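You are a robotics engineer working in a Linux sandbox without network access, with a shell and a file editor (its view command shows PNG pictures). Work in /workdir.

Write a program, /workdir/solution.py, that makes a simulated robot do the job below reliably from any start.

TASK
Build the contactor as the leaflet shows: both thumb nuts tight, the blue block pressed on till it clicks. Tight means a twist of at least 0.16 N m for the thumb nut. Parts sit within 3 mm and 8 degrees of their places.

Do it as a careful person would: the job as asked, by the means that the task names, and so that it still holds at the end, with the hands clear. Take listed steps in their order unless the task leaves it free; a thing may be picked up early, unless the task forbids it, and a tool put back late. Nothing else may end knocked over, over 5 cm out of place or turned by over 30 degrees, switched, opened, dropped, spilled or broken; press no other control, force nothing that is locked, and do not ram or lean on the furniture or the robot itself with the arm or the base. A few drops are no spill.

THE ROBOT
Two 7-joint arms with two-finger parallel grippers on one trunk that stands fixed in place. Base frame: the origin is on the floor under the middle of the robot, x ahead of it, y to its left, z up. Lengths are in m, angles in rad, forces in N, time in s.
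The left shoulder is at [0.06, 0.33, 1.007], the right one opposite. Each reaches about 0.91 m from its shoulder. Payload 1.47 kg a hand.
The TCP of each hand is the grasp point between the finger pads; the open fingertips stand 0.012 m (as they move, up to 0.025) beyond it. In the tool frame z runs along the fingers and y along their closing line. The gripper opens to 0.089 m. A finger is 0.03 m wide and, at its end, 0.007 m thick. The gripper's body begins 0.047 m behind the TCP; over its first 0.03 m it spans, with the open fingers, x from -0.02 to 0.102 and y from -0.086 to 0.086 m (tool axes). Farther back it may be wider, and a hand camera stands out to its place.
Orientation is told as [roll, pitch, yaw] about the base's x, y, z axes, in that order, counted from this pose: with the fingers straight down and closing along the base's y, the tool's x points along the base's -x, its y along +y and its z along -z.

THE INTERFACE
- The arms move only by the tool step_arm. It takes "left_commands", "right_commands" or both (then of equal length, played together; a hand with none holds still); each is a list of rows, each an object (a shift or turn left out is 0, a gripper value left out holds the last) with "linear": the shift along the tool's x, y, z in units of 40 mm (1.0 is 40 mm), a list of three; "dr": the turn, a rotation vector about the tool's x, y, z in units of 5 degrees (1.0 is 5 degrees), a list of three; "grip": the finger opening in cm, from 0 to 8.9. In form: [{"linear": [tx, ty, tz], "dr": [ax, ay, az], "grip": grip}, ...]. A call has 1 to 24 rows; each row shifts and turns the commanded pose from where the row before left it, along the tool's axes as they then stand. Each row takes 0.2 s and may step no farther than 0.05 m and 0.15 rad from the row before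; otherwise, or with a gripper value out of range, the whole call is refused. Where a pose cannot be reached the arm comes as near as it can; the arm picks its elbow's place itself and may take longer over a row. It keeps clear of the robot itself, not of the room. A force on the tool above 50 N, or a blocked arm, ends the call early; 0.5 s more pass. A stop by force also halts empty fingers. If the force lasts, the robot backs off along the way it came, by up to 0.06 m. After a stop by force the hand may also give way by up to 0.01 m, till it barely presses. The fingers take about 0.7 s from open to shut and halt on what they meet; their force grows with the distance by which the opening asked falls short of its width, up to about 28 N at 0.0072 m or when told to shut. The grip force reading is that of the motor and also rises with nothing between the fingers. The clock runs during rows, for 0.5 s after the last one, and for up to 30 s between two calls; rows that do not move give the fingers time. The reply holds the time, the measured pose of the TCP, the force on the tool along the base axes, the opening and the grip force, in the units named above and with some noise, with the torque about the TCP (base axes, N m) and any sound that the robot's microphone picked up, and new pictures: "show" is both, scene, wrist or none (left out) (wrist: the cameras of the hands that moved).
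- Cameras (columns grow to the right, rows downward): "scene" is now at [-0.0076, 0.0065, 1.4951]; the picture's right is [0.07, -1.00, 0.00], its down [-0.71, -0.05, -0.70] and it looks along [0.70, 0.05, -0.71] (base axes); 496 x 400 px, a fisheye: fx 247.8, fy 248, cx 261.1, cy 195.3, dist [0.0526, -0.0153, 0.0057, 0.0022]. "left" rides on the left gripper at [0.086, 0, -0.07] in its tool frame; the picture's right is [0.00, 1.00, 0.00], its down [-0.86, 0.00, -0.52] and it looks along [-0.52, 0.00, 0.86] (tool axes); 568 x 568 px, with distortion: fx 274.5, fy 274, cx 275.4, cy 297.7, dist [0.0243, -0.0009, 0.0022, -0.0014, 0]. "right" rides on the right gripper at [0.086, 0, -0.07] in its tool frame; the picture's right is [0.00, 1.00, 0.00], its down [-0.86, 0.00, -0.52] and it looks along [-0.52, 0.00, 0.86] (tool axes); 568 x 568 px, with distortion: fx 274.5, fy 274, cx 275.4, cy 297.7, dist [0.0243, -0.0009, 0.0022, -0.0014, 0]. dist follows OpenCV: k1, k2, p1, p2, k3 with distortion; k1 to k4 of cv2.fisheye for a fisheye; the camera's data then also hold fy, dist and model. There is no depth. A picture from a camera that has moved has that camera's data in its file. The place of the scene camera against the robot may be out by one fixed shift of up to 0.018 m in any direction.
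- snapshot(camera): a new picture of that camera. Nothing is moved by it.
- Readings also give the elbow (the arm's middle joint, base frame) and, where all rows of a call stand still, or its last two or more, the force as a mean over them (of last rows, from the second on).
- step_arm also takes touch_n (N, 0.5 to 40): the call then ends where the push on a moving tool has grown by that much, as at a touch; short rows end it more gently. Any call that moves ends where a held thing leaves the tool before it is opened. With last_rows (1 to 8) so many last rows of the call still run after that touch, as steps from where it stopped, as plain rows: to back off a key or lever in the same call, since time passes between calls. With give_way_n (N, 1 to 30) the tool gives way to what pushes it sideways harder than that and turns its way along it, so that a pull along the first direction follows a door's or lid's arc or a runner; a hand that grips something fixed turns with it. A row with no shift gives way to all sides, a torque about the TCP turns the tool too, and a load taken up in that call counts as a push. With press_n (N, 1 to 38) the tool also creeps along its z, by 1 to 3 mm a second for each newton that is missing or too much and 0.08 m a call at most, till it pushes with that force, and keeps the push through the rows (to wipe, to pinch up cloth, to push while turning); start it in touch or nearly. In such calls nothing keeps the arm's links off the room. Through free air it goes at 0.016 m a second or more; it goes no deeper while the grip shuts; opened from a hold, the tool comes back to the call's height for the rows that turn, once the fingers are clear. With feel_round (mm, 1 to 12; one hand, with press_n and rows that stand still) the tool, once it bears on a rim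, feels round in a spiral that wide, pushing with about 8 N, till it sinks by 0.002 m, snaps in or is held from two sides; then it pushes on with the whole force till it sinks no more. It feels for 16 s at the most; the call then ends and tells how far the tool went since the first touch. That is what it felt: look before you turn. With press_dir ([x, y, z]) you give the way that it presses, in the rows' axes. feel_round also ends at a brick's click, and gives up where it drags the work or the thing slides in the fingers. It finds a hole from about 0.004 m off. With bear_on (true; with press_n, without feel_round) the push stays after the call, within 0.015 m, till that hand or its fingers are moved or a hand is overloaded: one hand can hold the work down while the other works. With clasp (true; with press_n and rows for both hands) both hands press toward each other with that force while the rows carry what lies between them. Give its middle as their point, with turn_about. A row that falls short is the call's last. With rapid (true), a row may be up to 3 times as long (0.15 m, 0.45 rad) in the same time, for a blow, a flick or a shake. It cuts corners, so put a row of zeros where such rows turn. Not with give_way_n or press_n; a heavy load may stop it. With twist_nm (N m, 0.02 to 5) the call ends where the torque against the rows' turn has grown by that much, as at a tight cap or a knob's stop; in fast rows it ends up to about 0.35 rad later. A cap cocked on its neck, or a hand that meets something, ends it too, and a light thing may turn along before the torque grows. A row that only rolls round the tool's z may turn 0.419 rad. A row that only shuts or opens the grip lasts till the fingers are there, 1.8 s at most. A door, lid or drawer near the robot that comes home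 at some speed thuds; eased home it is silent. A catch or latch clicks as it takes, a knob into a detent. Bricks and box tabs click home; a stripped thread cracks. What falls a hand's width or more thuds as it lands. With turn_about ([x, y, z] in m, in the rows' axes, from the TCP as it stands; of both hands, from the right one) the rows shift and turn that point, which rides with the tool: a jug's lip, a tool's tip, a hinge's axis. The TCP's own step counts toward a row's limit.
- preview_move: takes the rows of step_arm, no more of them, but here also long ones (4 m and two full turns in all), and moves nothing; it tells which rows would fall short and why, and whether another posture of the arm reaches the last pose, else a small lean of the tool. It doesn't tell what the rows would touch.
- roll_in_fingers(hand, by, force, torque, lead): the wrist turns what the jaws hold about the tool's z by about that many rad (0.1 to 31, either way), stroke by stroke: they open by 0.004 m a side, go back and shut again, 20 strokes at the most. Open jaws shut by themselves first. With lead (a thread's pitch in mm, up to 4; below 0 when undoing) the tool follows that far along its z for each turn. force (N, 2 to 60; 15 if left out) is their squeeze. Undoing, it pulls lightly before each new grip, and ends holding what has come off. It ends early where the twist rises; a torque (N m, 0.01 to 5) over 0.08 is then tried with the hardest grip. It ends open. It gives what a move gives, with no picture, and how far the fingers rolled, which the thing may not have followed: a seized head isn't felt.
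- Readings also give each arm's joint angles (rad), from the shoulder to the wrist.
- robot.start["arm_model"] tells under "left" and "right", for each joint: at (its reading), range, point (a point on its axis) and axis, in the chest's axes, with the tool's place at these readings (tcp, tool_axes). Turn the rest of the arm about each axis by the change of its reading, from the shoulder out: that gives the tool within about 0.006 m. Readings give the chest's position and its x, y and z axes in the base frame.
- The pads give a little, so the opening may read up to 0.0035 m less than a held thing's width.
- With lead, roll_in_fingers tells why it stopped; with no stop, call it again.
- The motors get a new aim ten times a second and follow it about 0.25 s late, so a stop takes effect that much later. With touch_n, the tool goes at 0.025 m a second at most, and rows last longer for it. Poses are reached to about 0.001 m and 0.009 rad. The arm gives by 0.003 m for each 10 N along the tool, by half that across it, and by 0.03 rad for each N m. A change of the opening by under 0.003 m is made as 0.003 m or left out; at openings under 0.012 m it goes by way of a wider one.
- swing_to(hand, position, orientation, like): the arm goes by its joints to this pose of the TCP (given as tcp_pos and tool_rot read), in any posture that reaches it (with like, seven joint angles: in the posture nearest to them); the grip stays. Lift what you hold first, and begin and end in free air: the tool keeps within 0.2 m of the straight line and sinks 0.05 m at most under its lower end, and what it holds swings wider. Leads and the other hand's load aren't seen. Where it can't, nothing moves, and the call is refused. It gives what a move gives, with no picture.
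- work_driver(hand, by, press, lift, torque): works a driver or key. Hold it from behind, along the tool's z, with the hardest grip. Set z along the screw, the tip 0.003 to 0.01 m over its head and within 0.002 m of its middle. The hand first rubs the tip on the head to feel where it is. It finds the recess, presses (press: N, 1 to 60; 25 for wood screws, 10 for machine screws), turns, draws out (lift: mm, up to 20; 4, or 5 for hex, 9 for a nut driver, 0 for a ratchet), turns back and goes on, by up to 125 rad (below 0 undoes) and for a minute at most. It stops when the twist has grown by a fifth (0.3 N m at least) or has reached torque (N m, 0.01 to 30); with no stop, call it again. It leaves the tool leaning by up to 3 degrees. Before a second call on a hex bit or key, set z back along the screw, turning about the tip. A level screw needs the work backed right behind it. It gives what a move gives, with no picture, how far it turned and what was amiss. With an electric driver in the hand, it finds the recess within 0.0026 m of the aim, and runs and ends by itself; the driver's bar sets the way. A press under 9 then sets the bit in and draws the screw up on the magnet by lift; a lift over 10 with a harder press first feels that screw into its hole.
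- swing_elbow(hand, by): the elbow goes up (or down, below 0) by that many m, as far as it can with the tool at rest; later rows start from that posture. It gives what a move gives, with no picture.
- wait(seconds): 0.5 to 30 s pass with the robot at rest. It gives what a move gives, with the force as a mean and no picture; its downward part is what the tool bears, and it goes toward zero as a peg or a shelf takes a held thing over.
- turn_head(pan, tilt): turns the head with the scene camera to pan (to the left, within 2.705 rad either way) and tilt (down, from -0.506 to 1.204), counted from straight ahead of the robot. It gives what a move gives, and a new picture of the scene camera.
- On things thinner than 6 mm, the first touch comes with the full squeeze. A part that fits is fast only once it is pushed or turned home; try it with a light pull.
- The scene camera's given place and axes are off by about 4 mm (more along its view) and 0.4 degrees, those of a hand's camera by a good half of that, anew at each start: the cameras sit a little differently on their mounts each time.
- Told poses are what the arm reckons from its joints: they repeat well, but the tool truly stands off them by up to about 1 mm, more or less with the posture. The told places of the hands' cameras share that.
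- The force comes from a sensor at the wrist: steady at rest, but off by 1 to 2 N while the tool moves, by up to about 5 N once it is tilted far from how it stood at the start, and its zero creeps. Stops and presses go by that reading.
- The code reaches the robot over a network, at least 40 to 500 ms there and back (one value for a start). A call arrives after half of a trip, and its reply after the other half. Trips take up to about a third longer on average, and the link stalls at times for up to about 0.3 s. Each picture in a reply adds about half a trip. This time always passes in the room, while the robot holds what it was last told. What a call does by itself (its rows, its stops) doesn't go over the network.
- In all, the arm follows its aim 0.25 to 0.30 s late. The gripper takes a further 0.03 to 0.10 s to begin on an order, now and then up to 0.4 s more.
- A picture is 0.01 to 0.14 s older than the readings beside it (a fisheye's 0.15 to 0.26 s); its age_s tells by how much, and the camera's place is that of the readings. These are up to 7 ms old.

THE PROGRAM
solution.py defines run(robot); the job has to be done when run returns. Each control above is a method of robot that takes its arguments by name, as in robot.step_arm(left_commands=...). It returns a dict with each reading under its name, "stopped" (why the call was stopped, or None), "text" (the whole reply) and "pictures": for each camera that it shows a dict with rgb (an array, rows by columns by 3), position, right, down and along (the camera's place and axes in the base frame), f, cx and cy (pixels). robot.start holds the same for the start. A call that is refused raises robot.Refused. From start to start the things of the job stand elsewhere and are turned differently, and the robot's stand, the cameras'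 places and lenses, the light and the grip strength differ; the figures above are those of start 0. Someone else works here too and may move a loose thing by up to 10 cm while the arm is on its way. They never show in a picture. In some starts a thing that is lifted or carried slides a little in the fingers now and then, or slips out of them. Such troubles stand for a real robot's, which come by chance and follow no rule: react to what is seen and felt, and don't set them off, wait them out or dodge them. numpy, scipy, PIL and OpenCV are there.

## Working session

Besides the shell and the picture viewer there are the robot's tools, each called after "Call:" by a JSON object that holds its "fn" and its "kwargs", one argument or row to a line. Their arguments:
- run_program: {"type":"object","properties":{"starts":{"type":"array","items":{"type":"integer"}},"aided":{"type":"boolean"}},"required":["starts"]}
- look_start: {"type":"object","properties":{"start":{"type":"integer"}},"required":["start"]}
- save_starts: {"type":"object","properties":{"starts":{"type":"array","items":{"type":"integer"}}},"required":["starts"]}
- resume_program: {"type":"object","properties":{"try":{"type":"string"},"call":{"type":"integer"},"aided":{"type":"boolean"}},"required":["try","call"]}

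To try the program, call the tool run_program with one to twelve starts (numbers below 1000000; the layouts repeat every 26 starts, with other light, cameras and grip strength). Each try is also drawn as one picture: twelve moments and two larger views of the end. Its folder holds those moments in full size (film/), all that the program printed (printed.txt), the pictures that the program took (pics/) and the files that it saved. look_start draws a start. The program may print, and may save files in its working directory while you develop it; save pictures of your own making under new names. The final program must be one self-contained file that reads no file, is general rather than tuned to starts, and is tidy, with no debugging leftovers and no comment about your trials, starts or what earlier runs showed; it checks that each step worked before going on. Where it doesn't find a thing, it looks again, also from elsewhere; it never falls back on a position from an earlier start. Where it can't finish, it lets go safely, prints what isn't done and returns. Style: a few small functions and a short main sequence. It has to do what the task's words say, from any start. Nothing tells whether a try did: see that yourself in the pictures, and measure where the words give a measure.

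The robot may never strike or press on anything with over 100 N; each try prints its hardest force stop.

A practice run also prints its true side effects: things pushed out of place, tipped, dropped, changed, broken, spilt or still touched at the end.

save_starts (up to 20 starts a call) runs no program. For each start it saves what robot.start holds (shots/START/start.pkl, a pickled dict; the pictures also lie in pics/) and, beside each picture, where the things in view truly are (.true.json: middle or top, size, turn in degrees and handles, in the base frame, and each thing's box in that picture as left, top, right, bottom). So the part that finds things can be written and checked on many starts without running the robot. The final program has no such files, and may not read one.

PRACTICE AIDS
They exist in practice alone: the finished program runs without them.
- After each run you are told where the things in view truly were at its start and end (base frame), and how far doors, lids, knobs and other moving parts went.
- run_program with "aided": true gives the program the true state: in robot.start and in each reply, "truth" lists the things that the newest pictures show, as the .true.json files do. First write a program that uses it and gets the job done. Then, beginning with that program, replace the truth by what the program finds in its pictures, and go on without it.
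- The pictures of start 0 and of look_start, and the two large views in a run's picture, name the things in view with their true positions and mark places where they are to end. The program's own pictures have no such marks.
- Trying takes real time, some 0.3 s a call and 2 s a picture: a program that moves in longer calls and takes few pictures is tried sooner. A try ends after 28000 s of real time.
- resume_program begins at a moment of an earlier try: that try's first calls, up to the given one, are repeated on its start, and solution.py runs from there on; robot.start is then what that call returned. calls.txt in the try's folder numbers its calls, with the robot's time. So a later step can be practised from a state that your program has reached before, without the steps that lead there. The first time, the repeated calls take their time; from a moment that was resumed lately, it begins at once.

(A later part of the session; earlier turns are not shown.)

View /workdir/pics/a.png

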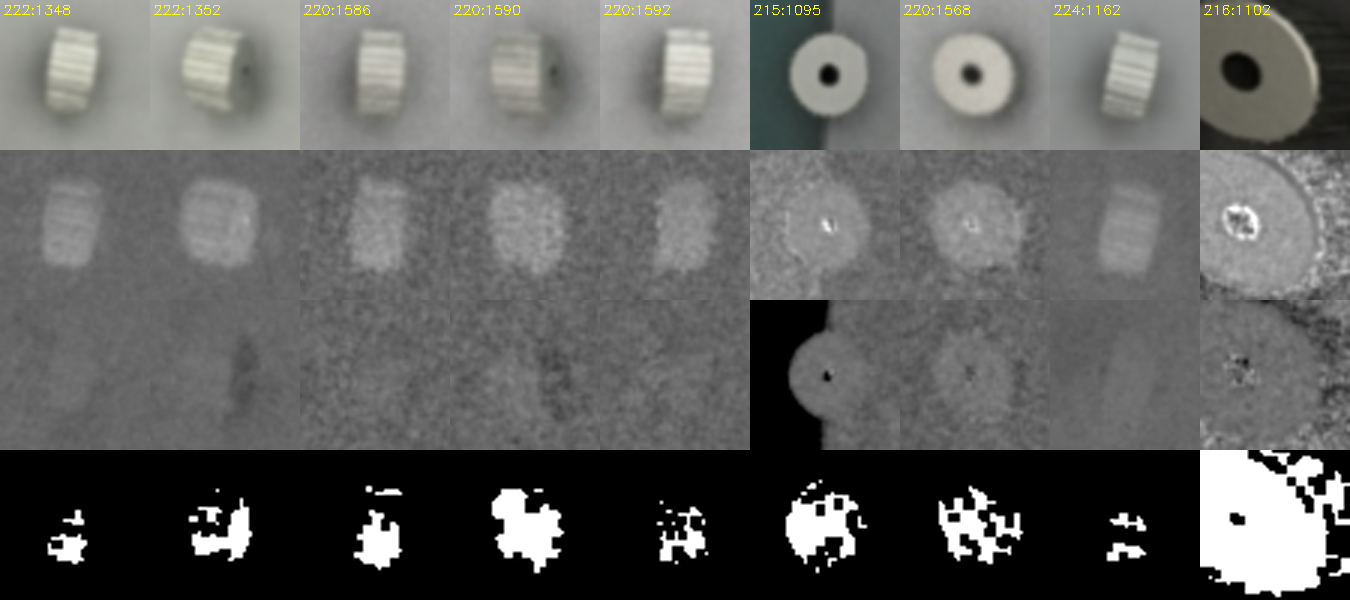

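```bash
cd /workdir && wc -l src/*.py && cat src/a_head.py src/b_shapes.py src/c_vision.py
```

```text
   79 src/a_head.py
  219 src/b_shapes.py
  239 src/c_vision.py
  137 src/d_arm.py
  191 src/e_bench.py
  186 src/f_handling.py
  211 src/g_building.py
 1262 total
"""Builds the contactor: every part is found and checked by fitting its model to the hand cameras' pictures."""
import collections
import contextlib
import functools
import itertools

import cv2
import numpy as np
from numpy.linalg import inv, norm
from scipy.ndimage import binary_fill_holes, map_coordinates
from scipy.spatial import ConvexHull, cKDTree
from scipy.spatial.transform import Rotation

MM = 0.001
SIDES = (-1, 1)
BENCH, MAT = 0.74, 0.748  # heights
LEAFLET = 0.92  # how far ahead it stands, out of reach


class Trouble(Exception):
    """A step that did not work."""


def expect(condition, otherwise):
    if not condition:
        raise Trouble(otherwise)


def ranked(scored):
    """Pairs of (score, thing), the best first."""
    return sorted(scored, key=lambda pair: -pair[0])


def best(scored):
    return max(scored, key=lambda pair: pair[0], default=(0, None))


# ---------------------------------------------------------------- poses (4 x 4, angles in degrees)

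def nudge(twist):
    T = np.eye(4)
    T[:3, 3], T[:3, :3] = twist[:3], Rotation.from_rotvec(twist[3:]).as_matrix()
    return T


def twist_of(T):
    return np.r_[T[:3, 3], Rotation.from_matrix(T[:3, :3]).as_rotvec()]


def pose(x=0.0, y=0.0, z=0.0, yaw=0.0, pitch=0.0, roll=0.0):
    return nudge([x, y, z, *Rotation.from_euler('xyz', [roll, pitch, yaw], degrees=True).as_rotvec()])


def apply(T, points):
    return points @ T[:3, :3].T + T[:3, 3]


def raised(T, by):
    return pose(z=by) @ T


def at_height(T, z):
    return raised(T, z - T[2, 3])


def yaw_of(T, axis=0):
    return np.degrees(np.arctan2(T[1, axis], T[0, axis]))


def wrap(angle, period=360):
    return (angle + period / 2) % period - period / 2


def turned_in_place(T, twist):
    """T shifted along, and turned in its own place about, the base frame's axes."""
    origin = pose(*T[:3, 3])
    return origin @ nudge(twist) @ inv(origin) @ T


# ---------------------------------------------------------------- models (sizes in mm)

def box(length, width, z0, z1, x=0, y=0):
    return x, y, length / 2, width / 2, z0, z1, 0


def rod(diameter, z0, z1, x=0, y=0):
    return x, y, diameter / 2, diameter / 2, z0, z1, 1


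def hole(piece):
    """The marks that a hole of this size leaves at both of its ends."""
    return [(*piece[:4], z, z, piece[6]) for z in piece[4:6]]


def outline(x, y, a, b, z0, z1, is_rod):
    """Rows of (point, tangent, offset to a rod's flank, is a mark) along the edges of one piece."""
    def spaced(length):
        n = max(1, int(length / (0.8 * MM + length / 40)))
        return (np.arange(n)[:, None] + 0.5) / n

    def line(p, q, flank=0.0):
        d = np.subtract(q, p)
        s = spaced(norm(d))
        return np.c_[p + s * d, np.tile([*d / norm(d), flank, z0 == z1], (len(s), 1))]

    def ring(z):
        w = 2 * np.pi * spaced(2 * np.pi * a)
        c, s, zero = np.cos(w), np.sin(w), 0 * w
        return np.c_[x + a * c, y + a * s, z + zero, -s, c, zero, zero, zero + (z0 == z1)]

    corners = [(x - a, y - b), (x + a, y - b), (x + a, y + b), (x - a, y + b)]
    rows = []
    for z in sorted({z0, z1}):
        rows += [ring(z)] if is_rod else [line((*corners[i - 1], z), (*corners[i], z)) for i in range(4)]
    if z1 > z0:
        uprights = [((x, y), a), ((x, y), -a)] if is_rod else [(c, 0) for c in corners]
        rows += [line((*c, z0), (*c, z1), flank) for c, flank in uprights]
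    return np.vstack(rows)


class Shape:
    """A body of upright boxes and rods. A piece of no height is a mark (a hole, a stripe) on a face."""

    def __init__(self, *pieces):
        pieces = np.array(pieces, float) * ([MM] * 6 + [1])
        self.solids = pieces[pieces[:, 5] > pieces[:, 4]]
        self.hulls = [outline(*piece)[:, :3] for piece in self.solids]
        self.low, self.high = np.vstack(self.hulls).min(0), np.vstack(self.hulls).max(0)
        rows = np.vstack([outline(*piece) for piece in pieces])
        a = np.where(abs(rows[:, 5:6]) > 0.5, [1.0, 0, 0], [0, 0, 1.0])
        b = np.cross(rows[:, 3:6], a)
        quarters = sum(self.holds(rows[:, :3] + 0.1 * MM * (i * a + j * b)) * 1 for i in SIDES for j in SIDES)
        rows = rows[(quarters % 2 == 1) | rows[:, 6:].any(1)]
        self.points, self.tangents, self.flanks = rows[:, :3], rows[:, 3:6], rows[:, 6]

    def holds(self, points, grow=0.0):
        x, y, a, b, z0, z1, is_rod = self.solids.T
        u, v, z = (points[:, :1] - x) / (a + grow), (points[:, 1:2] - y) / (b + grow), points[:, 2:]
        across = np.where(is_rod, np.hypot(u, v), np.maximum(abs(u), abs(v)))
        return ((across < 1) & (z > z0 - grow) & (z < z1 + grow)).any(1)

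    def hides(self, eye, points, grow):
        x, y, a, b, z0, z1, is_rod = self.solids.T
        d = points - eye + 1e-12
        low = (np.c_[x - a, y - b, z0] - grow - eye) / d[:, None]
        high = (np.c_[x + a, y + b, z1] + grow - eye) / d[:, None]
        near, far = np.minimum(low, high).max(2), np.maximum(low, high).min(2)
        dx, dy, flat = x - eye[0], y - eye[1], (d[:, :2] ** 2).sum(1)[:, None]
        middle = (d[:, :1] * dx + d[:, 1:2] * dy) / flat
        half = np.sqrt(np.maximum(middle ** 2 - (dx ** 2 + dy ** 2 - (a + grow) ** 2) / flat, 0))
        near = np.where(is_rod, np.maximum(near, middle - half), near)
        far = np.where(is_rod, np.minimum(far, middle + half), far)
        return (np.maximum(near, 0) < np.minimum(far, 1)).any(1)

    def edge_points(self, eye):
        aside = np.cross(self.points - eye, [0, 0, 1])
        return self.points + aside * (self.flanks / (norm(aside, axis=1) + 1e-12))[:, None]


STUD, POLES, PEG = 62, (-34, 0, 34), 18.5
SHAPES = {
    'base': Shape(box(174.8, 65.5, 0, 6),
                  *[box(2.7, 24.8, 6, 22, s * 36) for s in SIDES],
                  *[box(22.65, 2.7, 6, 22, s * 23.33, t * 11.05) for s in SIDES for t in SIDES],
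                  *[rod(13.6, 6, 7.5, s * STUD) for s in SIDES], *[rod(5.8, 7.5, 127, s * STUD) for s in SIDES]),
    'pad': Shape(box(67, 17.8, 0, 7)),
    'core': Shape(box(68, 17.9, 0, 10.2), box(16, 17.9, 10.2, 35.8),
                  *[box(8, 17.9, 10.2, 35.8, s * 30) for s in SIDES],
                  *[box(2.1, 17.9, 35.8, 35.8, s * 30) for s in SIDES]),
    'coil': Shape(box(49.2, 46.2, 0, 2.3), box(49.2, 46.2, 21.5, 23.8), *hole(box(17.1, 19.1, 0, 23.8))),
    'spring': Shape(rod(13, 0, 44)),
    'pin': Shape(rod(6, 0, 20)),
    'carrier': Shape(box(140.8, 17.8, 4.3, 13.8), box(68, 16, 0, 4.3),
                     *[box(10, 10, 13.8, 38.6, x) for x in POLES], *[box(5, 5, 38.6, 51, x) for x in POLES],
                     *hole(rod(7.2, 4.3, 13.8, STUD)), *hole(rod(7.2, 4.3, 13.8, -STUD))),
    'housing': Shape(box(150.2, 58.2, 0, 72), *[box(11.7, 11.7, 72, 72, x) for x in POLES],
                     *[box(5.1, 6.1, 72, 79, x, s * PEG) for x in POLES for s in SIDES],
                     *[box(7.3, 7.3, 72, 72, s * STUD) for s in SIDES], box(144.2, 52.2, 0, 0)),
    'terminal': Shape(box(14, 18, 0, 10, 0, -2.5), box(14, 17.5, 0, 2.5, 0, 15.25), *hole(box(5.7, 6.7, 0, 10)),
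                      rod(6.6, 11, 11, 0, -7.5), *hole(rod(5.8, 0, 2.5, 0, 17))),
    'bridge': Shape(box(14.1, 32, 0, 9), *hole(box(5.7, 5.7, 0, 9))),
    'cover': Shape(box(149.7, 57.9, 4.5, 36), box(20, 26, 36, 41.8), *[box(3, 57.9, 0, 4.5, s * 73.35) for s in SIDES],
                   *[box(7.4, 7.4, 36, 36, s * STUD) for s in SIDES], box(143.7, 51.9, 4.5, 4.5)),
    'nut': Shape(rod(22.8, 0, 14), *hole(rod(6.3, 0, 14))),
    'block': Shape(box(43.8, 45.8, 0, 23.4), box(43.8, 19.4, 23.4, 30.7), box(8.2, 8.2, 32.6, 32.6), box(21, 27, 0, 0),
                   *[rod(6.8, 25, 25, s * 11, t * 16.5) for s in SIDES for t in SIDES]),
}
# The ranges of Photo.tones by which each part is first picked out.
DARK = dict(red=(-0.15, 0.15), yellow=(-0.12, 0.12), bright=(-9, 0.0))
COLOURS = {
    'base': DARK,
    'pad': dict(red=(0.6, 9), yellow=(-0.2, 0.25)),
    'core': dict(red=(-0.15, 0.5), yellow=(-0.12, 0.4), busy=(0.11, 9)),
    'coil': dict(red=(-0.05, 0.4), yellow=(0.045, 9)),
    'spring': dict(red=(-0.3, 0.1), yellow=(-0.08, 0.15), bright=(-0.5, 9), busy=(0.11, 9)),
    'carrier': dict(red=(0.45, 9), yellow=(-0.2, 0.25)),
    'housing': dict(red=(-0.05, 0.25), yellow=(0.07, 0.4)),
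    'terminal': dict(red=(0.3, 9), yellow=(0.22, 9)),
    'bridge': dict(red=(0, 0.35), yellow=(0.4, 9)),
    'cover': DARK,
    'nut': dict(red=(-0.1, 0.1), yellow=(-0.05, 0.2), bright=(0.5, 9), busy=(0.11, 9)),
    'block': dict(red=(-9, -0.1), yellow=(-9, -0.22)),
    'iron': dict(DARK, bright=(-9, 0.22)),
    'shaded iron': dict(DARK, bright=(-9, 0.08)),
    'steel': dict(red=(-0.15, 0.15), yellow=(-0.1, 0.2), bright=(0.2, 9)),
    'gleam': dict(red=(-0.15, 0.15), yellow=(-0.1, 0.2), spot=(0.1, 9)),
    'tin': dict(red=(-0.12, 0.1), yellow=(0.045, 0.25)),
}
# Grey parts stand out in other ways, by how they lie and on what.
LOOKS = {kind: [kind] for kind in SHAPES} | dict(core=['core', 'iron', 'shaded iron', 'cover'],
                                                 nut=['nut', 'steel', 'gleam', 'spring'])
SYMMETRY = dict.fromkeys(SHAPES, 180) | {'terminal': 360, 'spring': 1, 'nut': 1}
# How far from upright a part is looked for. Some look the same upside down.
STEEPEST = dict.fromkeys(SHAPES, 180) | dict(base=0, pad=90, coil=90, spring=90, bridge=90, nut=90)


class Part:
    """A part at a pose. One that is not `sure` has to be looked for."""

    def __init__(self, kind, place, sure=True):
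        self.kind, self.shape, self.pose, self.sure = kind, SHAPES[kind], place, sure
        self.is_long = self.shape.high[0] > 0.04

    @property
    def middle(self):
        return apply(self.pose, (self.shape.low + self.shape.high) / 2)

    @property
    def points(self):
        return apply(self.pose, self.shape.points)

    @property
    def bottom(self):
        return self.points[:, 2].min()

    @property
    def top(self):
        return self.points[:, 2].max()

    @property
    def upright(self):
        return self.pose[2, 2] > 0.9999

    @property
    def fallen(self):
        return self.pose[2, 2] < 0.7

    @property
    def upside_down(self):
        return self.pose[2, 2] < -0.7

    @property
    def lie(self):
        """The heading of a fallen part's top or, if it is upside down, of its front or a long part's end."""
        return yaw_of(self.pose, (0 if self.is_long else 1) if self.upside_down else 2)

    @property
    def righting(self):
        """The quarter turn that brings a fallen part nearer to upright."""
        return pose(yaw=self.lie, pitch=-90) @ pose(yaw=-self.lie)

    def moved_to(self, middle):
        """The part with its middle there, or as much higher as keeps it out of the bench."""
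        x, y, z = middle - self.middle
        return Part(self.kind, pose(x, y, max(z, BENCH - 3 * MM - self.bottom)) @ self.pose)

    def levelled(self):
        """The part laid flat on its nearest face."""
        i = abs(self.pose[2, :3]).argmax()
        turn = Rotation.align_vectors([[0, 0, np.sign(self.pose[2, i])]], [self.pose[:3, i]])[0]
        return Part(self.kind, nudge([0, 0, 0, *turn.as_rotvec()]) @ self.pose).moved_to(self.middle)

    def turned_over(self):
        return Part(self.kind, self.pose @ pose(z=self.shape.high[2], roll=180), self.sure)

    def alike(self):
        """The poses in which the part looks as it does now."""
        return [self.pose @ pose(yaw=yaw) for yaw in range(0, 360, max(SYMMETRY[self.kind], 30))]


def fingertip(gap):
    """How far the fingertips stand beyond the TCP at this opening."""
    return np.sqrt(0.055 ** 2 - (gap / 2 - 0.009) ** 2) - 0.030


@functools.lru_cache(None)
def gripper(gap_mm):
    tip, y = fingertip(gap_mm * MM) / MM, gap_mm / 2
    return Shape(box(58, max(gap_mm, 16) + 84, -150, -46, 5),
                 *[box(32, 7, tip - 40, tip + 0.5, 0, s * (y + 3.5)) for s in SIDES],
                 *[box(22, 12, tip - 46, tip - 10, 0, s * (y + 9)) for s in SIDES],
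                 *[box(30, 38, tip - 70, tip - 34, 0, s * (y + 21)) for s in SIDES],
                 *[box(26, 30, -90, -41, 0, s * (45 + 0.29 * gap_mm)) for s in SIDES])


CAMERA_AND_WRIST = Shape(box(26, 30, -90, -61, 86), box(72, 30, -135, -75, 76), box(30, 60, -128, -76, -49), box(84, 100, -260, -90))


# ---------------------------------------------------------------- seeing

def tool_pose(reply, side):
    turn = Rotation.from_euler('xyz', reply[side + '_tool_rot']).as_rotvec()
    return nudge([*reply[side + '_tcp_pos'], *turn]) @ pose(pitch=180)


class Photo:
    """A hand camera's picture. `mount` corrects the camera's told place."""

    def __init__(self, reply, side, mount):
        picture = reply['pictures'][side]
        axes = Rotation.from_matrix(np.array([picture['right'], picture['down'], picture['along']]).T)
        self.camera = nudge([*picture['position'], *axes.as_rotvec()]) @ mount
        self.focal, self.centre = np.array([picture['f'], picture['fy']]), np.array([picture['cx'], picture['cy']])
        self.dist = np.array(picture['dist'], float)
        self.image = cv2.GaussianBlur(np.asarray(picture['rgb'], np.float32), (0, 0), 0.6)
        self.hand = gripper(round(reply[side + '_finger_gap'] / MM)), tool_pose(reply, side)

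    def project(self, points):
        k1, k2, p1, p2, k3 = self.dist
        q = apply(inv(self.camera), points)
        x, y = np.moveaxis(q[..., :2] / np.maximum(q[..., 2:], MM), -1, 0)
        r = np.minimum(x * x + y * y, 4)
        k = 1 + r * (k1 + r * (k2 + r * k3)) + 2 * (p1 * y + p2 * x).clip(-0.1, 0.1)
        return np.stack([x * k + p2 * r, y * k + p1 * r], -1) * self.focal + self.centre

    def hit(self, pixel, height):
        """Where the ray through a pixel meets that height."""
        flat = cv2.undistortPoints(((pixel - self.centre) / self.focal).reshape(-1, 1, 2), np.eye(3), self.dist)[:, 0]
        rays, eye = np.c_[flat, np.ones(len(flat))] @ self.camera[:3, :3].T, self.camera[:3, 3]
        return (eye + rays * (height - eye[2]) / rays[:, 2:]).reshape(*np.shape(pixel)[:-1], 3)

    def silhouette(self, shape, place):
        mask = np.zeros(self.image.shape[:2], np.uint8)
        for hull in shape.hulls:
            corners = np.int32(self.project(apply(place, hull)) * 8)
            cv2.fillConvexPoly(mask, cv2.convexHull(corners), 1, shift=3)
        return mask

    def tones(self):
        """Log colour ratios against the picture's greys, log brightness against the bench, fine and coarse contrast."""
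        logs = np.log(self.image + 8)
        red, yellow, bright = logs[..., 0] - logs[..., 1], logs[..., 1] - logs[..., 2], logs[..., 1].copy()
        grey = (abs(red) < 0.16) & (abs(yellow) < 0.16) & (abs(self.image.max(2) - 160) < 90)
        if grey.any():
            red, yellow = red - np.median(red[grey]), yellow - np.median(yellow[grey])
        bench = (red < -0.25) & (abs(yellow) < 0.15)
        bright -= np.median(bright[bench] if bench.any() else bright)
        disc = cv2.getStructuringElement(cv2.MORPH_ELLIPSE, (9, 9))
        busy = cv2.morphologyEx(bright, cv2.MORPH_CLOSE, disc) - cv2.morphologyEx(bright, cv2.MORPH_OPEN, disc)
        busy = cv2.GaussianBlur(cv2.morphologyEx(busy, cv2.MORPH_CLOSE, disc).clip(0.05, 0.22), (0, 0), 1)
        mat = np.median(np.r_[bright[grey & (bright > 0.2)], 0.2])
        spot = cv2.morphologyEx(cv2.GaussianBlur(bright, (0, 0), 1).clip(mat), cv2.MORPH_TOPHAT, np.ones((35, 35)))
        return dict(red=red, yellow=yellow, bright=bright, busy=busy, spot=spot)

    def mask(self, kind, known=()):
        """Where the picture has the colour of this kind of part, but for the hand and the known parts."""
        match = np.all([(low < self.tones[k]) & (self.tones[k] < high) for k, (low, high) in COLOURS[kind].items()], axis=0)
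        if kind == 'housing':  # it bears a label
            match = binary_fill_holes(match)
        taken = np.max([self.silhouette(*self.hand)] + [self.silhouette(part.shape, part.pose) for part in known], axis=0)
        return cv2.morphologyEx(np.uint8(match), cv2.MORPH_CLOSE, np.ones((3, 3))) & ~cv2.dilate(taken, np.ones((7, 7)))


def cover(photo, mask, part, reach=2):
    """How well the part's silhouette covers the mask when shifted by up to `reach` pixels, and that shift."""
    shadow = photo.silhouette(part.shape, part.pose)
    x, y, w, h = cv2.boundingRect(shadow)
    if not w:
        return 0, 0
    area = np.pad(mask, reach + 4)[y:y + h + 8 + 2 * reach, x:x + w + 8 + 2 * reach]
    match = cv2.matchTemplate(area, np.pad(shadow[y:y + h, x:x + w], 4), cv2.TM_CCOEFF_NORMED)
    return max(match.max(), 0), np.argwhere(match > match.max() - 0.01).mean(0)[::-1] - reach


def align(masks, part, reach, level=True):
    """Shifts the part (keeping its height, if `level`) onto each photo's mask, and tells how well it covers them."""
    A, b, middle = np.diag([1e-3, 1e-3, 1e4 if level else 1e-3]), np.zeros(3), part.middle
    for photo, mask in masks.items():
        score, shift = cover(photo, mask, part, reach)
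        point = photo.hit(photo.project(middle) + shift, middle[2])
        ray = point - photo.camera[:3, 3]
        across = score ** 2 * (np.eye(3) - np.outer(ray, ray) / (ray @ ray))
        A, b = A + across, b + across @ (point - middle)
    part.pose = pose(*np.linalg.solve(A, b)) @ part.pose
    return np.mean([cover(photo, mask, part)[0] for photo, mask in masks.items()])


def hidden(photo, points, others):
    bodies = [photo.hand] + [(other.shape, other.pose) for other in others]
    return np.any([body.hides(apply(inv(place), photo.camera[:3, 3]), apply(inv(place), points), 0.5 * MM)
                   for body, place in bodies], axis=0)


def visible_edges(photo, part, others):
    """The part's edge points that this picture can show apart: base frame, pixels and normals."""
    eye, shape = photo.camera[:3, 3], part.shape
    local = shape.edge_points(apply(inv(part.pose), eye))
    points = apply(part.pose, local)
    pixels = photo.project(points)
    along = photo.project(apply(part.pose, local + MM * shape.tangents)) - pixels
    normals = along[:, ::-1] * [1, -1] / (norm(along, axis=1, keepdims=True) + 1e-9)
    i = np.flatnonzero(((pixels > 6) & (pixels < len(photo.image) - 7)).all(1) & (norm(along, axis=1) > 0.25))
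    i = i[~shape.hides(apply(inv(part.pose), eye), local[i], -0.1 * MM)]
    i = i[~hidden(photo, points[i], [p for p in others if p is not part and norm((p.pose - part.pose)[:2, 3]) < 0.2])]
    apart = pixels[i][None] - pixels[i][:, None]
    across = abs((apart * normals[i][:, None]).sum(2))
    parallel = abs(normals[i] @ normals[i].T) > 0.985
    i = i[~(parallel & (norm(apart, axis=2) < 6) & (across > 0.6) & (across < 2.8)).any(1)]
    return points[i], pixels[i], normals[i]


def edge_offsets(image, pixels, normals, reach):
    """How far along each normal the picture's nearest strong edge lies, and how strong it is."""
    s = np.arange(-reach - 1, reach + 1.01, 0.5)
    beside = np.array([-1.0, 0, 1])[:, None] * (normals[:, ::-1] * [-1, 1])[:, None, None]
    grid = np.moveaxis(pixels[:, None, None] + s[:, None, None] * normals[:, None, None] + beside, -1, 0)[::-1]
    profile = np.stack([map_coordinates(layer, grid, order=1, mode='nearest').mean(2) for layer in np.moveaxis(image, 2, 0)], -1)
    slope = norm(profile[:, 2:] - profile[:, :-2], axis=2)
    before, here, after, s = slope[:, :-2], slope[:, 1:-1], slope[:, 2:], s[2:-2]
    score = np.where((here >= before) & (here > after), here * np.exp(-(s / reach) ** 2), 0)
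    k = np.arange(len(pixels)), score.argmax(1)
    offset = s[k[1]] + 0.25 * (after[k] - before[k]) / np.maximum(2 * here[k] - before[k] - after[k], 1e-6)
    return np.where(score[k] > 0, offset, 0), np.where(score[k] > 0, here[k], 0)


def match_edges(photo, part, others, reach):
    points, pixels, normals = visible_edges(photo, part, others)
    return (points, pixels, normals, *edge_offsets(photo.image, pixels, normals, reach))


def support(photos, part, others=()):
    """The share of the part's edges that the pictures show in their place. A spring has only its silhouette."""
    if part.kind == 'spring':
        return np.mean([cover(photo, photo.mask(part.kind), part)[0] for photo in photos]) - 0.05
    matches = [match_edges(photo, part, others, 2.5)[3:] for photo in photos]
    found = np.concatenate([(abs(offset) < 1.2) & (strength > 5) for offset, strength in matches])
    return float(found.sum() / max(len(found), 15))


def doubt(across, up, lean, yaw):
    """How far a pose may be out, from mm and degrees."""
    return np.r_[across * MM, across * MM, up * MM, np.radians([lean, lean, yaw])] + 1e-7


def fit(photos, parts, spread, others=(), reaches=(6, 4, 3, 2, 2), mount_spread=doubt(0, 0, 0, 0)):
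    """Moves the parts, and the camera on its mount, till their edges meet the pictures'. Returns the camera's move."""
    stiffness = np.r_[np.tile(spread, len(parts)), mount_spread] ** -2.0
    moved, mount = np.zeros(len(stiffness)), np.eye(4)
    probes = [nudge(twist) for twist in np.eye(6) * 1e-6]
    for reach in reaches:
        A, b = np.diag(stiffness), -stiffness * moved
        for photo, (k, part) in itertools.product(photos, enumerate(parts)):
            points, pixels, normals, offset, strength = match_edges(photo, part, others, reach)
            weight = (np.minimum(strength / 15, 1) * np.maximum(1 - (offset / reach / 0.8) ** 2, 0)) ** 2
            origin = pose(*part.pose[:3, 3])
            moves = [origin @ p @ inv(origin) for p in probes] + [photo.camera @ inv(photo.camera @ p) for p in probes]
            J = ((photo.project(np.array([apply(m, points) for m in moves])) - pixels) * normals).sum(2) * 1e6
            columns = np.r_[6 * k:6 * k + 6, -6:0]
            A[np.ix_(columns, columns)] += J * weight @ J.T
            b[columns] += J @ (weight * offset)
        step = np.linalg.solve(A, b)
        moved += step
        mount = mount @ nudge(step[-6:])
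        for k, part in enumerate(parts):
            part.pose = turned_in_place(part.pose, step[6 * k:6 * k + 6])
        for photo in photos:
            photo.camera = photo.camera @ nudge(step[-6:])
    return mount


def blobs(photo, mask, kind):
    """The middle and half the size of each patch of the mask that is on the bench and large enough for such a part."""
    sizes = np.sort(SHAPES[kind].high - SHAPES[kind].low)
    _, _, stats, centres = cv2.connectedComponentsWithStats(cv2.morphologyEx(mask, cv2.MORPH_OPEN, np.ones((4, 4))))
    for (_, _, w, h, area), pixel in zip(stats[1:], centres[1:]):
        x, y, z = photo.hit(pixel, MAT)
        scale = photo.focal[0] / apply(inv(photo.camera), np.array([x, y, z]))[2]
        if 0.48 < x < 1 and abs(y) < 0.62 and area > 0.3 * sizes[0] * sizes[2] * scale ** 2:
            yield pixel, min(max(w, h) // 2, 40)


def mat_outline(photo, known):
    """The sides of the mat in the picture, as rows (a, b, c) for which a x + b y + c is the distance outside."""
    mask = cv2.morphologyEx(photo.mask('steel', known), cv2.MORPH_OPEN, np.ones((5, 5)))
    patches = [photo.hit(c[:, 0], MAT)[:, :2] for c in cv2.findContours(mask, cv2.RETR_EXTERNAL, cv2.CHAIN_APPROX_NONE)[0]
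               if cv2.pointPolygonTest(cv2.convexHull(c), photo.centre, True) > -40]
    expect(patches, 'the mat was not found')
    return ConvexHull(cv2.boxPoints(cv2.minAreaRect(np.float32(np.vstack(patches))))).equations


def try_out(masks, guesses, reach, standing, others):
    """The likeness and the part that come of each of the better guesses. Lying flat is likelier than leaning."""
    def fitted(part, spread, reaches, prior):
        if part.kind != 'spring':
            fit(list(masks), [part], spread, others, reaches)
        colour = np.mean([cover(photo, mask, part)[0] for photo, mask in masks.items()])
        return prior * colour * support(list(masks), part, others), part

    covering = ranked((align(masks, part, reach, standing), part) for part in guesses)
    covering = [part for colour, part in covering if colour > 0.45 and part.bottom > BENCH - 0.015]
    if standing:
        return [fitted(part, doubt(5, 0, 0, 10), (6, 4, 3, 2, 2), 1) for part in covering[:4]]
    shortlist = covering[:18] + [part for part in covering[18:] if part.upright][:2]
    scored = ranked(fitted(part, doubt(5, 5, 12, 10), (12, 9, 6, 4, 3, 2)[2 * (reach < 30):], 0.8) for part in shortlist)
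    flat = [part.levelled() for _, part in scored[:8]]
    resting = [Part(part.kind, raised(part.pose, level - part.bottom)) for part in flat for level in (BENCH, MAT)
               if 2 * MM < abs(level - part.bottom) < 0.01 and part.kind != 'spring']
    return scored + [fitted(part, doubt(3, 3, 0, 5), (4, 3, 2), 1) for part in flat + resting]


def spot_standing(photo, kind, level, known):
    """Parts of this kind that stand upright at that height, each with its likeness, leaving out what is known."""
    mask = photo.mask(kind, known)
    turned = [Part(kind, pose(z=level, yaw=yaw)) for yaw in range(0, SYMMETRY[kind], 5)]
    for pixel, reach in blobs(photo, mask, kind):
        guesses = [part.moved_to(photo.hit(pixel, part.middle[2])) for part in turned]
        yield best(try_out({photo: mask}, guesses, reach, True, known))


def spot_lying(masks, kind, others):
    """The same for parts that lie anyhow and at any height, from the masks of pictures taken at several places."""
    spins = range(0, SYMMETRY[kind], 45)
    turned = [Part(kind, pose(yaw=yaw, pitch=pitch) @ pose(yaw=spin)) for pitch in range(0, STEEPEST[kind] + 1, 45)
              for yaw, spin in (itertools.product(range(0, 360, 15), spins) if pitch % 180 else
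                                itertools.product(range(0, SYMMETRY[kind], 8), [0]))]
    for lead in list(masks)[:2 if kind == 'spring' else 1]:  # a spring is easily missed end on
        for pixel, reach in blobs(lead, masks[lead], kind):
            ray = np.array([lead.hit(pixel, z) for z in np.arange(BENCH, CLEAR, 3 * MM)])
            blurred = {photo: cv2.GaussianBlur(np.float32(mask), (0, 0), reach / 3 + 1) for photo, mask in masks.items()}
            votes = sum(map_coordinates(mask, photo.project(ray).T[::-1], order=1) for photo, mask in blurred.items())
            middle = ray[np.argmax(votes >= 0.9 * votes.max())]
            showing = {photo: masks[photo] for photo in masks if not hidden(photo, middle[None] + [0, 0, 0.01], others)[0]}
            if len(showing) > 1 and norm(middle[:2] - lead.camera[:2, 3]) < 0.19:
                yield from try_out(showing, [part.moved_to(middle) for part in turned], reach, False, others)
```

```bash
cd /workdir && cat src/d_arm.py src/e_bench.py
```

```text
# ---------------------------------------------------------------- moving

CLEAR = BENCH + 0.15  # nothing on the bench stands this high


def hand_pose(x, y, z, heading=0.0, tilt=0.0, roll=0.0):
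    """Fingers down, the camera toward `heading`; `tilt` swings the fingertips that way."""
    return pose(x, y, z, heading, -tilt, 180 + roll)


def hand_figures(T):
    roll, pitch, heading = Rotation.from_matrix(T[:3, :3]).as_euler('xyz', degrees=True)
    return np.r_[T[:3, 3], heading, -pitch, wrap(roll - 180)]


def path_between(start, end, stride):
    a, b = hand_figures(start), hand_figures(end)
    count = int(max(norm((b - a)[:3]) / stride, norm((b - a)[3:]) / 7)) + 1
    return [hand_pose(*figures) for figures in np.linspace(a, b, count + 1)[1:]]


def overhead(grasp, part):
    """A pose from which the camera looks steeply down on the part that the fingers would hold at `grasp`."""
    x, y, z, heading, tilt, _ = hand_figures(grasp)
    tilt = np.clip(tilt, 0, 40)
    return pose(x, y, 0, heading) @ hand_pose(0.06 * (tilt / 45 - 1), 0, max(z + 0.08, part.top + 0.045, CLEAR + 0.025), 0, tilt)


class Arm:
    """One arm. `pose` is where the tool reads, `aim` where it was told to be, `held` its `load`'s pose in the tool."""

    def __init__(self, robot, side):
        self.robot, self.side, self.sign = robot, side, 1 if side == 'left' else -1
        self.shoulder = np.add(robot.start['arm_model'][side]['point'][1], robot.start['chest position'])
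        self.mount, self.load, self.held = np.eye(4), None, None
        self.read(robot.start)

    def read(self, reply):
        self.pose = self.aim = tool_pose(reply, self.side)
        self.gap, self.squeezing = reply[self.side + '_finger_gap'], reply[self.side + '_grasp_force'] > 8
        if self.load:
            self.load.pose = self.pose @ self.held
            if self.gap < 3 * MM or 'left the tool' in str(reply['stopped']):
                self.load = None
                raise Trouble('it slipped out of the fingers')
        return reply

    def step(self, rows, aim, **options):
        reply = self.read(self.robot.step_arm(**{self.side + '_commands': rows}, **options))
        if reply['stopped']:
            aim = at_height(aim, self.pose[2, 3])
        lag = twist_of(inv(aim) @ self.pose)
        if norm(lag[:3]) < 2.5 * MM and norm(lag[3:]) < 0.02:
            self.aim = aim @ nudge(0.15 * lag)
        return reply

    def follow(self, path, **options):
        """Whether the tool went all the way. Only a move with `touch_n` may end early."""
        for i in range(0, len(path), 24):
            leg = path[i:i + 24]
            twists = [twist_of(inv(p) @ q) for p, q in zip([self.aim] + leg, leg)]
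            rows = [{'linear': (t[:3] / 0.04).tolist(), 'dr': (np.degrees(t[3:]) / 5).tolist()} for t in twists]
            if self.step(rows, leg[-1], **options)['stopped']:
                expect(options, 'the arm met something')
                return False
            expect(norm((self.pose - leg[-1])[:3, 3]) < 0.04, 'the arm does not reach there')
        return True

    def move(self, target, stride=0.04, **options):
        return self.follow(path_between(self.aim, target, stride), **options)

    def grip(self, gap):
        self.step([{'grip': min(gap * 100, 8.9)}, {}], self.aim)

    def release(self):
        self.load = None
        self.grip(self.gap + 0.008)

    def lower_to(self, target):
        """Across at the hand's height, then gently down. Where it touches something, it backs off a little."""
        self.move(at_height(target, self.aim[2, 3]))
        arrived = self.move(target, 0.005, touch_n=4)
        if not arrived:
            self.move(raised(self.aim, 1.5 * MM))
        return arrived

    def travel(self, target):
        """With an empty hand: up, across above everything and down."""
        if self.aim[2, 3] < CLEAR + 0.02:
            self.move(at_height(self.aim, CLEAR + 0.025))
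        if target[2, 3] > CLEAR + 0.02:
            self.move(self.within_reach(target))
        else:
            expect(self.lower_to(target), 'the hand met something')

    def look(self, target=None):
        if target is not None:
            self.travel(target)
        return Photo(self.step([{}], self.aim, show='wrist'), self.side, self.mount)

    def look_around(self, x, y, higher=0.0):
        """Pictures from straight above a place on the bench and from both sides of it."""
        above = hand_pose(x, y, CLEAR + 0.13 + higher, 0, np.interp(x, (0.55, 0.8), (10, 30))) @ pose(-0.086, 0, 0.07)
        return [self.look(pose(y=aside * self.sign) @ above) for aside in (0, -0.1, 0.1)]

    def park(self):
        """Out of the other arm's way, with the elbow set upright again."""
        home = hand_pose(0.52, self.sign * 0.36, CLEAR + 0.12, 0, 15)
        if abs(self.pose - home).max() < 0.02:
            return
        self.move(at_height(self.aim, max(self.aim[2, 3], CLEAR + 0.075)))
        turn = Rotation.from_matrix((home @ pose(pitch=180))[:3, :3]).as_euler('xyz')
        try:
            self.read(self.robot.swing_to(hand=self.side, position=home[:3, 3].tolist(), orientation=turn.tolist(),
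                                          like=[0, 0, 0, 2, 0, 1, 0]))
        except self.robot.Refused:
            say('SWING REFUSED')  #D
            self.move(home)

    def reaches(self, T, spare=0.0):
        """Whether the arm gets there without stretching out, winding up or straightening its wrist."""
        flange, (heading, tilt) = apply(T, np.array([0, 0, -0.247])) - self.shoulder, hand_figures(T)[3:5]
        stretch = np.hypot(flange @ T[:3, 2], norm(np.cross(flange, T[:3, 2])) - 0.076)
        return stretch < 0.625 - spare and (50 < abs(heading) < 130 if not -25 < tilt < 45 else abs(heading) < 140)

    def within_reach(self, T):
        """The pose drawn back as far as need be."""
        return next(filter(self.reaches, (pose(-back) @ T for back in np.arange(0, 0.3, 0.005))), T)


def arm_at(arms, y):
    """The arm on that side of the bench, with the other one out of its way."""
    near, far = arms if y > 0 else arms[::-1]
    far.park()
    return near


# ---------------------------------------------------------------- keeping track of the parts

KITS = {'left': dict(housing=1, carrier=1, coil=1, pad=1, core=1, spring=2),
        'right': dict(cover=1, block=1, bridge=3, terminal=6, nut=2)}
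SEEN = 0.45  # the share of its edges that a part has to show
PLAY = 0.012  # how much wider than a part the fingers open to take it
POSSIBLE, LIKELY, CERTAIN = 0.22, 0.36, 0.42  # grades of likeness


def sweeps(bodies, points, margin):
    """Whether these bodies (shape, pose) come that near to any of the points on their way down from above."""
    below = bodies[0][1][:3, 3] - [0, 0, 100]
    points = points[norm((points - below)[:, :2], axis=1) < 0.25]
    return any(shape.hides(apply(inv(place), below), apply(inv(place), points), margin).any() for shape, place in bodies)


def outside(mat, points):
    return (points[..., :2] @ mat[:, :2].T + mat[:, 2]).max(-1)


def hand_at(tool, gap):
    return [(gripper(round(gap / MM)), tool), (CAMERA_AND_WRIST, tool)]


class Bench:
    """What is known of the things on the bench."""

    def __init__(self):
        self.built, self.loose = [], []
        self.pins = []  # on which the springs stood
        self.mats = {}  # the outline of each arm's mat
        self.barred = []  # the tool poses of grips that failed
        self.upset = False  # whether the last attempt went wrong

    @property
    def parts(self):
        return self.built + self.loose

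    def obstacles(self, but):
        return np.vstack([np.zeros(3)] + [part.points for part in self.parts + self.pins if part is not but])

    def floor(self, points):
        return np.where(np.any([outside(mat, points) < 0 for mat in self.mats.values()], axis=0), MAT, BENCH)

    def access(self, arm, part):
        """A test of whether the arm's open fingers get down to a grip on the part, with `spare` room."""
        obstacles = self.obstacles(part)

        def gets_at(tool, width, spare=0.0):
            if width > 0.08 or not arm.reaches(tool, spare) or any(norm((tool - T) * [1, 1, 1, 20]) < 0.2 for T in self.barred):
                return False
            hand = hand_at(tool, width + PLAY)
            points = apply(tool, hand[0][0].points)
            return (points[:, 2] - self.floor(points)).min() > -2.5 * MM and not sweeps(hand, obstacles, MM + spare)
        return gets_at

    def gather(self, photos, kind, count):
        """Takes note of up to `count` parts of a kind that stand on a mat."""
        found = ranked(pair for photo in photos for pair in spot_standing(photo, kind, MAT, self.parts))
        mat, new = mat_outline(photos[0], self.parts), []
        for part in (part for likeness, part in found if likeness > LIKELY and outside(mat, part.middle) < 0):
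            if len(new) < count and all(norm(part.middle - other.middle) > 0.015 for other in new):
                new.append(part)
        say('gather', kind, len(new), np.array([s for s, p in found[:2 * count + 1]]))  #D
        self.loose += new
        return new

    def recognise(self, photos, kind):
        """The likeness and the part for the likeliest unknown thing of this kind in the pictures."""
        found = []
        for colour in LOOKS[kind]:
            known = self.loose + [part for part in self.built if part.kind == ('base' if colour in LOOKS['core'][1:] else kind)]
            found += spot_lying({photo: photo.mask(colour, known) for photo in photos}, kind, self.parts)
        return best((likeness * (0.7 if part.bottom < self.floor(part.points).min() - 5 * MM else 1), part)
                    for likeness, part in found if part.middle[0] < LEAFLET)

    def strike_off(self, part):
        """Forgets the loose part that has turned up as this one."""
        self.loose = [p for p in self.loose if p.kind != part.kind or (p.sure and norm(p.middle - part.middle) > 5 * MM)]

    def correct(self, part, place):
        """Takes note that a part is at that place. What is built moves as one."""
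        moved = place @ inv(part.pose)
        for other in self.built if part in self.built else [part]:
            other.pose = moved @ other.pose

    def locate(self, photos, part, spread):
        """Refines a part's pose, and tells whether the newest picture shows it there."""
        others, tried = [p for p in self.parts if p is not part and (p.sure or p.kind != part.kind)], []
        for shift in ((0, 0, 0), (0, 3, 0), (0, -3, 0), (3, 0, 0), (-3, 0, 0)):
            guess = part.moved_to(part.middle + np.multiply(shift, MM))
            if part.kind == 'spring':
                align({photo: photo.mask(part.kind) for photo in photos}, guess, 10)
            else:
                fit(photos, [guess], spread, others)
            tried.append((support(photos, guess, others) + 0.03 * (not tried), guess))
            if tried[-1][0] > 0.9:
                break
        _, found = best(tried)
        seen = support(photos[-1:], found, others) > SEEN
        say('locate', part.kind, fig(found.pose), 'by', fig(inv(part.pose) @ found.pose)[[0, 1, 2, 5]], np.array([support([p], found, others) for p in photos]), np.array([t[0] for t in tried]), err(found))  #D
        if seen:
            self.correct(part, found.pose)
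        return seen

    def free_places(self, arm, part, turn=pose(), lowest=0.0):
        """Level places on the arm's side for the part, turned so and its middle at least `lowest` up, the roomiest first."""
        others, mat = cKDTree(self.obstacles(part)[:, :2]), self.mats[arm.side]
        now, places = part.points[::5, :2], []
        for yaw in (0, 30, -30, 75, -75):
            turned = Part(part.kind, pose(yaw=yaw) @ turn @ pose(*-part.middle) @ part.pose)
            footprint, height = turned.points[::5, :2], max(-turned.bottom, lowest)
            for at in itertools.product(np.arange(0.56, 0.79, 0.015), arm.sign * np.arange(-0.03, 0.56, 0.02)):
                off_mat = outside(mat, footprint + at)
                if off_mat.max() < -0.01 or off_mat.min() > 0.02:
                    trail = np.linspace(footprint + at, now, 6 if part.kind == 'housing' else 1)  # that is slid, not lifted
                    room = others.query(trail, distance_upper_bound=0.05)[0].min(1).clip(0, 0.04)
                    cost = off_mat.max().clip(-0.03, 0.02) + 0.05 * norm(at - now.mean(0)) + abs(yaw) / 3000 - room.min()
                    if room[0] > 0.012:
                        places.append((-cost, pose(*at, height + (MAT if off_mat.max() < 0 else BENCH)) @ turned.pose))
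        return [place for _, place in ranked(places)]


def survey(arms, bench, side):
    """Finds the parts on one mat and, by seeing them from several sides, how that arm's camera sits on its hand."""
    y, kit = 0.27 if side == 'left' else -0.27, KITS[side]
    arm, bench.loose = arm_at(arms, y), [part for part in bench.loose if part.kind not in kit]
    arm.park()
    photos = [arm.look(hand_pose(0.56, y, 1.0, 0, 25)), arm.look(hand_pose(0.67, y, 0.98, 0, 31))]
    solid = [part for kind in kit if kind != 'spring' for part in bench.gather(photos, kind, kit[kind])]
    expect(len(solid) > 2, f'the {side} kit was not found')
    for headings in ((0, 35), (90, -90)):
        photos += [arm.look(hand_pose(0.63, y, CLEAR, heading)) for heading in headings]
        arm.mount = arm.mount @ fit(photos, solid, doubt(5, 0.3, 0, 5), bench.parts, (10, 7, 5, 3, 2, 2), doubt(3, 3, 0.4, 0.4))
    springs = bench.gather(photos[:4], 'spring', kit['spring']) if 'spring' in kit else []
    for spring in springs:
        bench.locate(photos[:4], spring, None)
        bench.pins.append(Part('pin', spring.pose))
    parts = solid + springs
    bench.mats[side] = mat_outline(photos[0], parts)
    missing = collections.Counter(kit) - collections.Counter(part.kind for part in parts)
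    bench.loose += [Part(kind, pose(0.68, y, MAT), sure=False) for kind in missing.elements()]
    say('mount', fig(arm.mount), len(parts), min(support(photos, p, bench.parts) for p in solid))  #D


def search(arms, bench, stray):
    """Looks for a part near where it was, then all over the bench, and takes note of how it lies."""
    def examine(place):
        likeness, part = bench.recognise(arm_at(arms, place[1]).look_around(*place, 0.025 * stray.is_long), kind)
        say('search', kind, np.array(place), round(likeness, 2), part and fig(part.pose), part and err(part))  #D
        return likeness, part

    kind, near, found = stray.kind, stray.middle[:2], []
    places = sorted(itertools.product((0.6, 0.8), (-0.44, -0.24, -0.06, 0.06, 0.24, 0.44)), key=lambda p: norm(p - near))
    for place in [near] + places:
        likeness, part = examine(place)
        if likeness > POSSIBLE and norm(part.middle[:2] - place) > 0.05:
            likeness, part = examine(part.middle[:2])
        found.append((likeness, part))
        if likeness > CERTAIN:
            break
    likeness, part = best(found)
    if likeness > POSSIBLE:
        ends_mistaken = STEEPEST[kind] == 90 and part.pose[:, 2] @ stray.pose[:, 2] < -0.5
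        bench.loose.append(part.turned_over() if ends_mistaken else part)


def spares(arms, bench, kind):
    """The loose parts of a kind, after looking for every part that has gone astray."""
    strays = [part for part in bench.loose if not part.sure]
    if all(part.kind != kind for part in bench.loose):
        strays.append(Part(kind, pose(0.74, -0.01)))
    bench.loose = [part for part in bench.loose if part.sure]
    for part in strays:
        search(arms, bench, part)
    found = [part for part in bench.loose if part.kind == kind]
    expect(found, 'it was not found')
    return found


def find_contactor(arm, bench):
    """Finds what is built afresh if it has been pushed aside."""
    body = [part for part in bench.built if part.kind in ('base', 'housing', 'cover')][-1]
    photos = arm.look_around(*body.middle[:2])
    if not bench.locate(photos[::-1], body, doubt(3, 0, 0, 3)):
        _, found = best(spot_standing(photos[0], body.kind, body.pose[2, 3], bench.loose))
        expect(found, 'the contactor was not found')
        bench.correct(body, min(found.alike(), key=lambda T: norm(T - body.pose)))
        bench.locate(photos[::-1], body, doubt(3, 0, 0, 3))
```

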